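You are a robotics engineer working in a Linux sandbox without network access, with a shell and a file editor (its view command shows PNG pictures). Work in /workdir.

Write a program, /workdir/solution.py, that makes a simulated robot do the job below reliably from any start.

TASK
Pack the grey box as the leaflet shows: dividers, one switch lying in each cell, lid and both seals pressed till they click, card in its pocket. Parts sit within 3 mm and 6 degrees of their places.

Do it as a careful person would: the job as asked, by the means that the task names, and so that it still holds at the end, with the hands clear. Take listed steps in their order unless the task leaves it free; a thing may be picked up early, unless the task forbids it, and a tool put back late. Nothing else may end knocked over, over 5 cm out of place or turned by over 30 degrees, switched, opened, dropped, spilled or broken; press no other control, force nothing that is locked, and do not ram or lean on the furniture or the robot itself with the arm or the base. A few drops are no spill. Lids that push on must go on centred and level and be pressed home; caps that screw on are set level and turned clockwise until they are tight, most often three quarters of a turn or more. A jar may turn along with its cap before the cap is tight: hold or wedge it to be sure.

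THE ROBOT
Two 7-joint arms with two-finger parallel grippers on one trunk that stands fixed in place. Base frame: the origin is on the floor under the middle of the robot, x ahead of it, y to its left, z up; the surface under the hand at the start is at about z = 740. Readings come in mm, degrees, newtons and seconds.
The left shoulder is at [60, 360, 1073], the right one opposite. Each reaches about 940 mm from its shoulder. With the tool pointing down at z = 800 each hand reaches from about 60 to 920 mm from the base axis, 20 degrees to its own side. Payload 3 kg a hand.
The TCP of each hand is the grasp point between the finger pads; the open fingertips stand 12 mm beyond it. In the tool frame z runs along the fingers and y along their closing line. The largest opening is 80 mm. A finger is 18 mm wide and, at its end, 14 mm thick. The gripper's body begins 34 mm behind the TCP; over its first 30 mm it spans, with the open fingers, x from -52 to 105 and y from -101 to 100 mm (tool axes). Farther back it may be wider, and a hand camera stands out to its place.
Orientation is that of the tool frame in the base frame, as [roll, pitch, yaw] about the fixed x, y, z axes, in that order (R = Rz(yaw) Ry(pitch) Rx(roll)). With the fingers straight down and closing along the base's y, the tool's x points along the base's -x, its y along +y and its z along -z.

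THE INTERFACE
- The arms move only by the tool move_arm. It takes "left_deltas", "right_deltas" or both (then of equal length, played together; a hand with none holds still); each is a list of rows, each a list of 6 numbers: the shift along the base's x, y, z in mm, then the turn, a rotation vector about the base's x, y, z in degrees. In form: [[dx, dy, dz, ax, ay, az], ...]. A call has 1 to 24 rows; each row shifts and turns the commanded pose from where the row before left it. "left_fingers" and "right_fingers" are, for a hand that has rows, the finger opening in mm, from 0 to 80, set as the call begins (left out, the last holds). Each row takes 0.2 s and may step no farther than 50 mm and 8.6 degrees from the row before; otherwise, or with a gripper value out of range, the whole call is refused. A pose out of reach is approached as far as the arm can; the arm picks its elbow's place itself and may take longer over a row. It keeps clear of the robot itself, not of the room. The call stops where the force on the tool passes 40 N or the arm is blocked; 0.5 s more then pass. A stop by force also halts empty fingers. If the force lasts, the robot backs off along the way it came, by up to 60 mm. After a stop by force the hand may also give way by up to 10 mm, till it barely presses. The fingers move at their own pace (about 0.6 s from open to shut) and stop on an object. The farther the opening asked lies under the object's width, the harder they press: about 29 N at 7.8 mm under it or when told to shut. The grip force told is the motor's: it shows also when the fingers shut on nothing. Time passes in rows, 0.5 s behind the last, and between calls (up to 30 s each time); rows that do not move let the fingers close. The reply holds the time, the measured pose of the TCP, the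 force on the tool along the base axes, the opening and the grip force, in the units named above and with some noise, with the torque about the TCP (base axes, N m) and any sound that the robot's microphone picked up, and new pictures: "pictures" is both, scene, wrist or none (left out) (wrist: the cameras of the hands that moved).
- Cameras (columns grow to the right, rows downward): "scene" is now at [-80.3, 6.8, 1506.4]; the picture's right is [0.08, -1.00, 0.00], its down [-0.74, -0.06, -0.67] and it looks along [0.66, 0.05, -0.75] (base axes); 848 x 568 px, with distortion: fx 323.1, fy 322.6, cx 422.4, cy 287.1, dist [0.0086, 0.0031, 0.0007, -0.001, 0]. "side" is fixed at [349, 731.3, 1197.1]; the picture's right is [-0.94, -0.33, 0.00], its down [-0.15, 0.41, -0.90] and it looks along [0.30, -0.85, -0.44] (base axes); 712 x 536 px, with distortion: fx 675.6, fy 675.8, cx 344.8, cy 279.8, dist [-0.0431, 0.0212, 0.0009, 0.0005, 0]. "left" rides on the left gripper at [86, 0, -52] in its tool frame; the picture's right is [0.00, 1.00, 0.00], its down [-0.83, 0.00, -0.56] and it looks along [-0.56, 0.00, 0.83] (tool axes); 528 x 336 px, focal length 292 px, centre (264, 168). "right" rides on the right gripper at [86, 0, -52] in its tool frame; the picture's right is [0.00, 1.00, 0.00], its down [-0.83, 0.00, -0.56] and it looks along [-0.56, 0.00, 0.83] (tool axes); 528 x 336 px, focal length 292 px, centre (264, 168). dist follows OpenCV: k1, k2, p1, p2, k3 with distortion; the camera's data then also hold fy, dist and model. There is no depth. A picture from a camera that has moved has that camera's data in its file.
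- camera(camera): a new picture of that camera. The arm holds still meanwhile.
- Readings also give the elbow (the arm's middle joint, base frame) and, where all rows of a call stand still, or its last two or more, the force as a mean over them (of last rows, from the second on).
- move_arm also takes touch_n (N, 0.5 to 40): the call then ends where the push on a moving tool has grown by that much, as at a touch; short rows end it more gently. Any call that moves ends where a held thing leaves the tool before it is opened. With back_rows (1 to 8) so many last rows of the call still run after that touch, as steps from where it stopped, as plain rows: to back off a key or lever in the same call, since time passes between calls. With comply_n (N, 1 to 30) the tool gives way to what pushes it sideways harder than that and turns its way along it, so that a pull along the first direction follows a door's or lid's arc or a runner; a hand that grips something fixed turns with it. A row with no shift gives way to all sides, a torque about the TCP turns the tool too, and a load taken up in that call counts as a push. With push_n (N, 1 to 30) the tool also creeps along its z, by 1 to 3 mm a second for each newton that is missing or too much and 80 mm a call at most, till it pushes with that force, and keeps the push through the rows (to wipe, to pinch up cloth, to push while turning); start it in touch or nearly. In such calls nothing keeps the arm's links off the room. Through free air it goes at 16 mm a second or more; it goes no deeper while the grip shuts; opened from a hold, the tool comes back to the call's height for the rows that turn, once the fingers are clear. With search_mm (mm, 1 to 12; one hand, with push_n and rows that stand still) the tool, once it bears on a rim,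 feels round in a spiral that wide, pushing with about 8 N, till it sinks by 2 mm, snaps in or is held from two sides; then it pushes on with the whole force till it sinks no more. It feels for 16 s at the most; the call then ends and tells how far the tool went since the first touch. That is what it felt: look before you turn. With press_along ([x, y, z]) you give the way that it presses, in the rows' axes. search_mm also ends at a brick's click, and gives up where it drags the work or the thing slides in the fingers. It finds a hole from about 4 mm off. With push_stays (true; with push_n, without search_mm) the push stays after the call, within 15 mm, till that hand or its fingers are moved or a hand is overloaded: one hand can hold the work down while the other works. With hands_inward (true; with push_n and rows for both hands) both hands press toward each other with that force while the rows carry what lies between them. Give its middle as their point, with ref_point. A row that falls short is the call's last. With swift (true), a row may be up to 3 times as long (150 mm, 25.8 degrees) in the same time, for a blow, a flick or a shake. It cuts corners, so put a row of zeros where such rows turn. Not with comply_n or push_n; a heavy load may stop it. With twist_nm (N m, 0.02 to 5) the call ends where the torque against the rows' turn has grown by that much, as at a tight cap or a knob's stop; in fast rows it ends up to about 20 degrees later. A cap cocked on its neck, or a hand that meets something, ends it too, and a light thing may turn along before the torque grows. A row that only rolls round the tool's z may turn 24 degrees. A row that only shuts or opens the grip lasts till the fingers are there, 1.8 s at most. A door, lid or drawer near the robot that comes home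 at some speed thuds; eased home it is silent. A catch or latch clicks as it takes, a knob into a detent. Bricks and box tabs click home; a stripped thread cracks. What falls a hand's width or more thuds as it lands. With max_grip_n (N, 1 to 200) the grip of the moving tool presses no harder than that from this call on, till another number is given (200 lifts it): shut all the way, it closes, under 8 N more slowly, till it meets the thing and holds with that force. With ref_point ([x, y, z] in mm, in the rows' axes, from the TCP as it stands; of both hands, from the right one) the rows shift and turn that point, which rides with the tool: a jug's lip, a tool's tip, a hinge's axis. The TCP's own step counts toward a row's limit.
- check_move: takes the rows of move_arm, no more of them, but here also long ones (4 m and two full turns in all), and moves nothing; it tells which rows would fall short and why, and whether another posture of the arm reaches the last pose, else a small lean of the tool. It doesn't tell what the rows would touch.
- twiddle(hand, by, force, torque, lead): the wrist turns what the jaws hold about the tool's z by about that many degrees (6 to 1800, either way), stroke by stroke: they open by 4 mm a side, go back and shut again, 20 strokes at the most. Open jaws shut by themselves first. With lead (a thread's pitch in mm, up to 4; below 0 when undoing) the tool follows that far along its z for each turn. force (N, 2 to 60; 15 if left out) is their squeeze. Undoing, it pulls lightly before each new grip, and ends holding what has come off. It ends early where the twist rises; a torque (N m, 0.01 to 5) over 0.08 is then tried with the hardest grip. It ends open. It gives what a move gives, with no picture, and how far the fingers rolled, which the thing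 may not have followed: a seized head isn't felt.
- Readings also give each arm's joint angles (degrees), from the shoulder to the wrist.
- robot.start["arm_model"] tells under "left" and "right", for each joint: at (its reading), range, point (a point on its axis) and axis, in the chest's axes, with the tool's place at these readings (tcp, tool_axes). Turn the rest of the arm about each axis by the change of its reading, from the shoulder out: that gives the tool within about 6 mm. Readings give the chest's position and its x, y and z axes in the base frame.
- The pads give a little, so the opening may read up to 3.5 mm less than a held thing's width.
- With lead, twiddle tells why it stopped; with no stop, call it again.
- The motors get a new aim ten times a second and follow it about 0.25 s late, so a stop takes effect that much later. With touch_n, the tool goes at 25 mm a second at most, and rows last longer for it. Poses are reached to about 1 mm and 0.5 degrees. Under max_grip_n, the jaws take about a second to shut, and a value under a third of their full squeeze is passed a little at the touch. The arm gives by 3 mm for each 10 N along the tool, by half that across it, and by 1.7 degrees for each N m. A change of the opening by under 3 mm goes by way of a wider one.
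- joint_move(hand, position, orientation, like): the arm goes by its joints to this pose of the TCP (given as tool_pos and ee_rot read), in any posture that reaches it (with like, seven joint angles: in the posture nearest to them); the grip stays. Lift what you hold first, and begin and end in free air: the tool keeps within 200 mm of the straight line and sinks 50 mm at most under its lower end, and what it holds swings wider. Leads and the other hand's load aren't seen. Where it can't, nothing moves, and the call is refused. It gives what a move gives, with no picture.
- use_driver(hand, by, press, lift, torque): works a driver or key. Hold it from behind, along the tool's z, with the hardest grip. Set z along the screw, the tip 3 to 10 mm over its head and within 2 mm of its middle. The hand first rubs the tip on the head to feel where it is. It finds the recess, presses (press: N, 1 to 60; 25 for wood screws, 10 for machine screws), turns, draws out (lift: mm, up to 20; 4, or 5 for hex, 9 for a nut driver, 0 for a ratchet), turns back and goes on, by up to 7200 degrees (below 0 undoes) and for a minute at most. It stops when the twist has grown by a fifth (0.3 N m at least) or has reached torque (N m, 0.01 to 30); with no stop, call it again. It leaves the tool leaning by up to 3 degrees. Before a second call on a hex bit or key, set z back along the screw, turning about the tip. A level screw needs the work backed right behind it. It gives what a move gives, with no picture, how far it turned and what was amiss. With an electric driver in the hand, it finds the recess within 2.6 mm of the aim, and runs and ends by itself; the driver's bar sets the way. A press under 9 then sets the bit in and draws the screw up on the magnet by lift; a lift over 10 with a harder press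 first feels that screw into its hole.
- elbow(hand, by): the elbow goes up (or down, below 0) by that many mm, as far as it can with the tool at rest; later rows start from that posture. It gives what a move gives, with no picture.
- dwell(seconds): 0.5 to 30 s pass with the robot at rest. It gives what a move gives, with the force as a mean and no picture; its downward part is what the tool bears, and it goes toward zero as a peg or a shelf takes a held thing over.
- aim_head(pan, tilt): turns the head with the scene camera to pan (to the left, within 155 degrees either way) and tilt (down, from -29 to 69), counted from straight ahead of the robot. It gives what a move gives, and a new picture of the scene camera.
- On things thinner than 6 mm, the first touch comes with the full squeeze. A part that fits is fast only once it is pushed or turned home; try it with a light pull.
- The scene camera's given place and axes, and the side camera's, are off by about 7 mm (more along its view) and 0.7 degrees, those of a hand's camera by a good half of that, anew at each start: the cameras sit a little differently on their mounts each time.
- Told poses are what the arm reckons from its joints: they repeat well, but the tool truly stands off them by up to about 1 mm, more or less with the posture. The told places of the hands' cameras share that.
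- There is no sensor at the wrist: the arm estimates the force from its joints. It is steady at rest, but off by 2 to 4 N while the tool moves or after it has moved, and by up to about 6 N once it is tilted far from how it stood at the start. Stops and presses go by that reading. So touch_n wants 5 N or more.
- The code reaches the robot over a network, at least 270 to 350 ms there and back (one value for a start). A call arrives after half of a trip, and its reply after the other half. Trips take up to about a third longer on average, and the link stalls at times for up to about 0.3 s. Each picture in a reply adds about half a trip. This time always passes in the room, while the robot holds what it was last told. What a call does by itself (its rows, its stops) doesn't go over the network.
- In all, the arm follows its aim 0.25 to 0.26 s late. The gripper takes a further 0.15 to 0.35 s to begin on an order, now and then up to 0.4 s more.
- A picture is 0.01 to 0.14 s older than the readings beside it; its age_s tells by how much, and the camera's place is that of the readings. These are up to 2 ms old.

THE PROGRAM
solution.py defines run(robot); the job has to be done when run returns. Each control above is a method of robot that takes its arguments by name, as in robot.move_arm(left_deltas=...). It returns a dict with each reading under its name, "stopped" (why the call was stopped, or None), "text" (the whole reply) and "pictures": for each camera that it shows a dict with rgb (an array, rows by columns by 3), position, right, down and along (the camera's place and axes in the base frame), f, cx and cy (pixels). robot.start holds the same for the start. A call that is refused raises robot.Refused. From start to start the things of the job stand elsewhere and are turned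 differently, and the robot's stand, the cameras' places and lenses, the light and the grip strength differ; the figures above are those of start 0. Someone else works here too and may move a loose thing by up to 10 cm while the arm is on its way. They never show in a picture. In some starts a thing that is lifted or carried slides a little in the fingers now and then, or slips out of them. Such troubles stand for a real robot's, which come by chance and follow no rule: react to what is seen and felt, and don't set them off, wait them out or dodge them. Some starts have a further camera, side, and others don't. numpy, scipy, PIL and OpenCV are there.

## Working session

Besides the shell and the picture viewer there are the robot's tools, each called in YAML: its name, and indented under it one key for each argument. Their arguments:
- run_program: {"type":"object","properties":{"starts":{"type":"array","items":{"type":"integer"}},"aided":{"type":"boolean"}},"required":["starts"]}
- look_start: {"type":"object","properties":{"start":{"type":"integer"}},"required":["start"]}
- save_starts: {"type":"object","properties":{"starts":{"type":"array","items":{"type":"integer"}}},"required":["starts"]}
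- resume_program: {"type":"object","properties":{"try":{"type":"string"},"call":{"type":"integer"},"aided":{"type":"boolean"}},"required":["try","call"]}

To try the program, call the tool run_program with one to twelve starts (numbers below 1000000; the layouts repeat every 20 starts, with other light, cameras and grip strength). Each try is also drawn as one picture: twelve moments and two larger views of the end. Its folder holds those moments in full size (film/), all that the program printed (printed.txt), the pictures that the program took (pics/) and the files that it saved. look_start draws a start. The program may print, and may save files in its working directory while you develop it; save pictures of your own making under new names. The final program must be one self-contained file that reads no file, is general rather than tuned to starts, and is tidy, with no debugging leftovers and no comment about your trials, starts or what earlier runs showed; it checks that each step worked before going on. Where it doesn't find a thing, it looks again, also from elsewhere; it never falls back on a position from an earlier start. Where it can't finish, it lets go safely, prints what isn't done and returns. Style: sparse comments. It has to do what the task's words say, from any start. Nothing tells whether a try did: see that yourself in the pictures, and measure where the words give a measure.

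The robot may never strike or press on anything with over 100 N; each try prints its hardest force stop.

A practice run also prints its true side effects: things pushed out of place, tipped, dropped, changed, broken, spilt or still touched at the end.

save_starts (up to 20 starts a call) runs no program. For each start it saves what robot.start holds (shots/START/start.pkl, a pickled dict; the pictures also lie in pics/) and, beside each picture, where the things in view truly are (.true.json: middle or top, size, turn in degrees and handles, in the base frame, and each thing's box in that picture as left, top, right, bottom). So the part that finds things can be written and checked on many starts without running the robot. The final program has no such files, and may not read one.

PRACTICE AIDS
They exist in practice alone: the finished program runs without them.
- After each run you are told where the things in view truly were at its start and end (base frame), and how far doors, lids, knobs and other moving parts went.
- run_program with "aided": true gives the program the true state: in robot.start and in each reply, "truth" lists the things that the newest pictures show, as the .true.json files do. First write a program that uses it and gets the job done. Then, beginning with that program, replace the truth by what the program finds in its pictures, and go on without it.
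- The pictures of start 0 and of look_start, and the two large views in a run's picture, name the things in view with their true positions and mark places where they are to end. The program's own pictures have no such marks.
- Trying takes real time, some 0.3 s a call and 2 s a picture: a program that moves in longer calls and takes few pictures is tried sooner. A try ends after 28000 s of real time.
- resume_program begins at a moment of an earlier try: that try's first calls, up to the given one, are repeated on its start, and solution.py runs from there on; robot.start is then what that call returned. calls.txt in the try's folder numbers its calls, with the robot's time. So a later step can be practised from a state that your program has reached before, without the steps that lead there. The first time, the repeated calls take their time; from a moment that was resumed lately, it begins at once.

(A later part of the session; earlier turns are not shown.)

View /workdir/runs/075_start224/film.png

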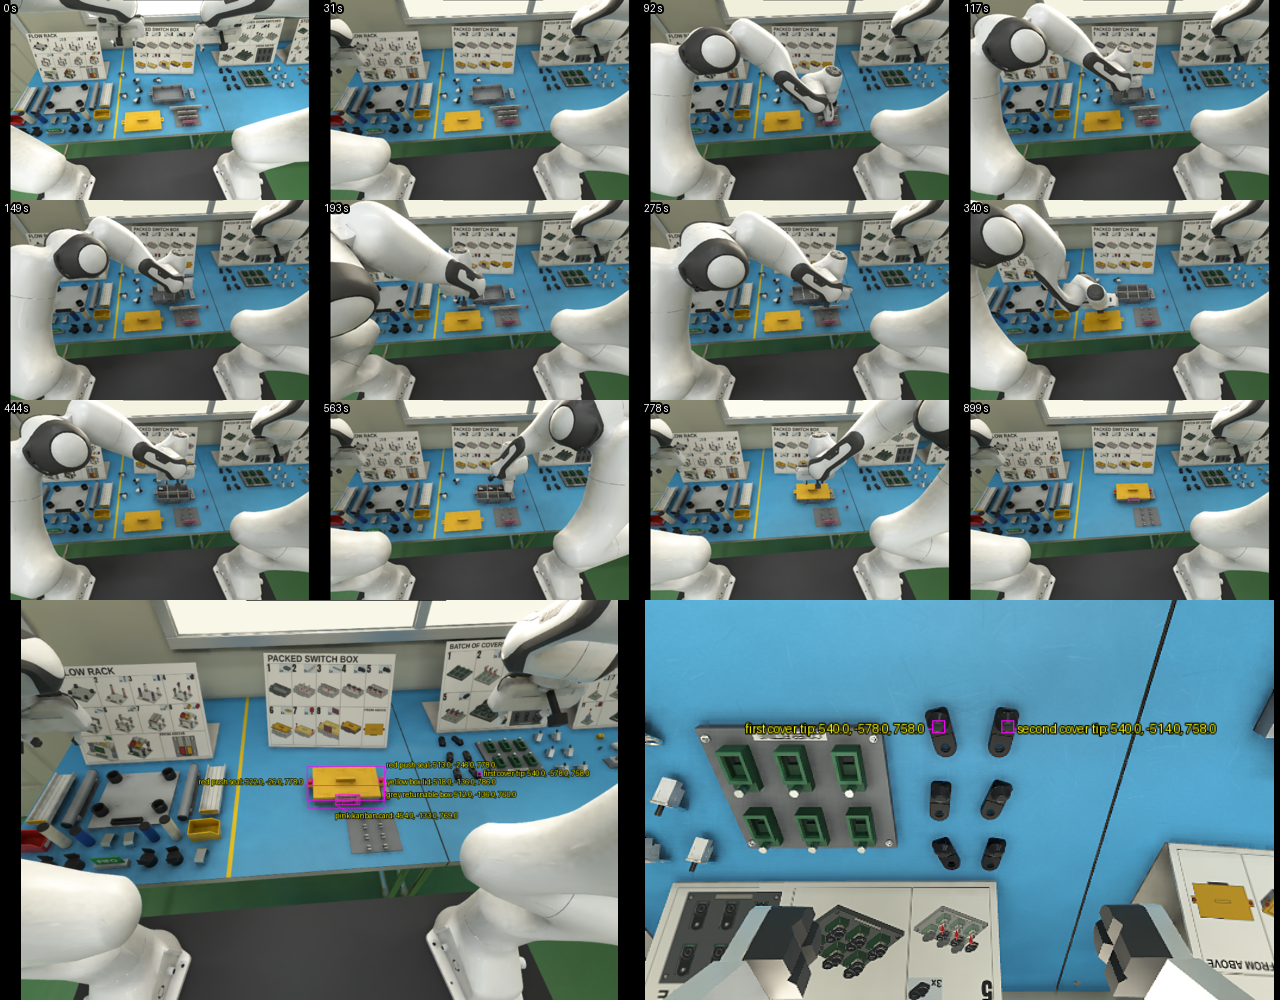

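```bash
cd /workdir && cat dev/sheet.py; for d in runs/075_start*; do echo $d $(ls $d/pics/*.png $d/pics/*.jpg 2>/dev/null | wc -l) scene: $(ls $d/pics | grep scene | grep -v json | cut -d_ -f1 | tr '\n' ' '); done; cut -d' ' -f4- runs/075_start*/calls.txt | sort | uniq -c; ls runs/075_start224/pics | head -8
```

```text
import sys,glob,cv2,numpy as np
d,k,cols=sys.argv[1],float(sys.argv[2]),int(sys.argv[3]); a,b=int(sys.argv[4]),int(sys.argv[5])
ims=[]
for f in sorted(glob.glob(f'/workdir/runs/{d}/pics/*.png')):
    n=int(f.split('/')[-1][:3])
    if a<=n<=b:
        im=cv2.resize(cv2.imread(f),None,fx=k,fy=k,interpolation=cv2.INTER_AREA); cv2.putText(im,str(n),(2,12),0,.45,(0,0,255),1); ims.append(im)
while len(ims)%cols: ims.append(ims[0]*0)
cv2.imwrite('/workdir/pics/a.png',np.vstack([np.hstack(ims[i:i+cols]) for i in range(0,len(ims),cols)]))
runs/075_start220 82 scene: 000
runs/075_start221 73 scene: 000
runs/075_start222 77 scene: 000
runs/075_start223 81 scene: 000
runs/075_start224 93 scene: 000
runs/075_start225 85 scene: 000
runs/075_start226 67 scene: 000
runs/075_start227 67 scene: 000
runs/075_start228 71 scene: 000
runs/075_start229 87 scene: 000
runs/075_start230 68 scene: 000
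runs/075_start231 66 scene: 000
    362 check_move
      7 joint_move
   3701 move_arm
000_left.json
000_left.png
000_right.json
000_right.png
000_scene.json
000_scene.png
000_side.json
000_side.png
```

```bash
cd /workdir && python3 dev/sheet.py 075_start224 0.3 10 1 999 && cp pics/a.png pics/s224.png && python3 dev/sheet.py 075_start229 0.3 10 1 999 && cp pics/a.png pics/s229.png && python3 dev/sheet.py 075_start225 0.3 10 1 999 && cp pics/a.png pics/s225.png && for s in 220 221 222 223; do python3 dev/sheet.py 075_start$s 0.3 10 1 999 && cp pics/a.png pics/s$s.png; done; cat runs/075_start224/pics/0[0-9][0-9]_left.json | tail -c 600
```

```text
168.0, "age_s": 0.105}{"position": [413.9, -141.6, 872.9], "right": [-0.0203, 0.9998, -0.0007], "down": [0.8235, 0.0172, 0.5669], "along": [0.5668, 0.0109, -0.8237], "f": 292.5, "cx": 264.0, "cy": 168.0, "age_s": 0.08}{"position": [422.6, 133.1, 875.7], "right": [0.9997, 0.0259, 0.0002], "down": [0.0211, -0.8247, 0.5652], "along": [0.0147, -0.565, -0.825], "f": 292.5, "cx": 264.0, "cy": 168.0, "age_s": 0.082}{"position": [321.0, 31.1, 929.8], "right": [-0.0013, 1.0, 0.0018], "down": [0.8261, 0.0, 0.5635], "along": [0.5635, 0.0022, -0.8261], "f": 292.5, "cx": 264.0, "cy": 168.0, "age_s": 0.089}
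```

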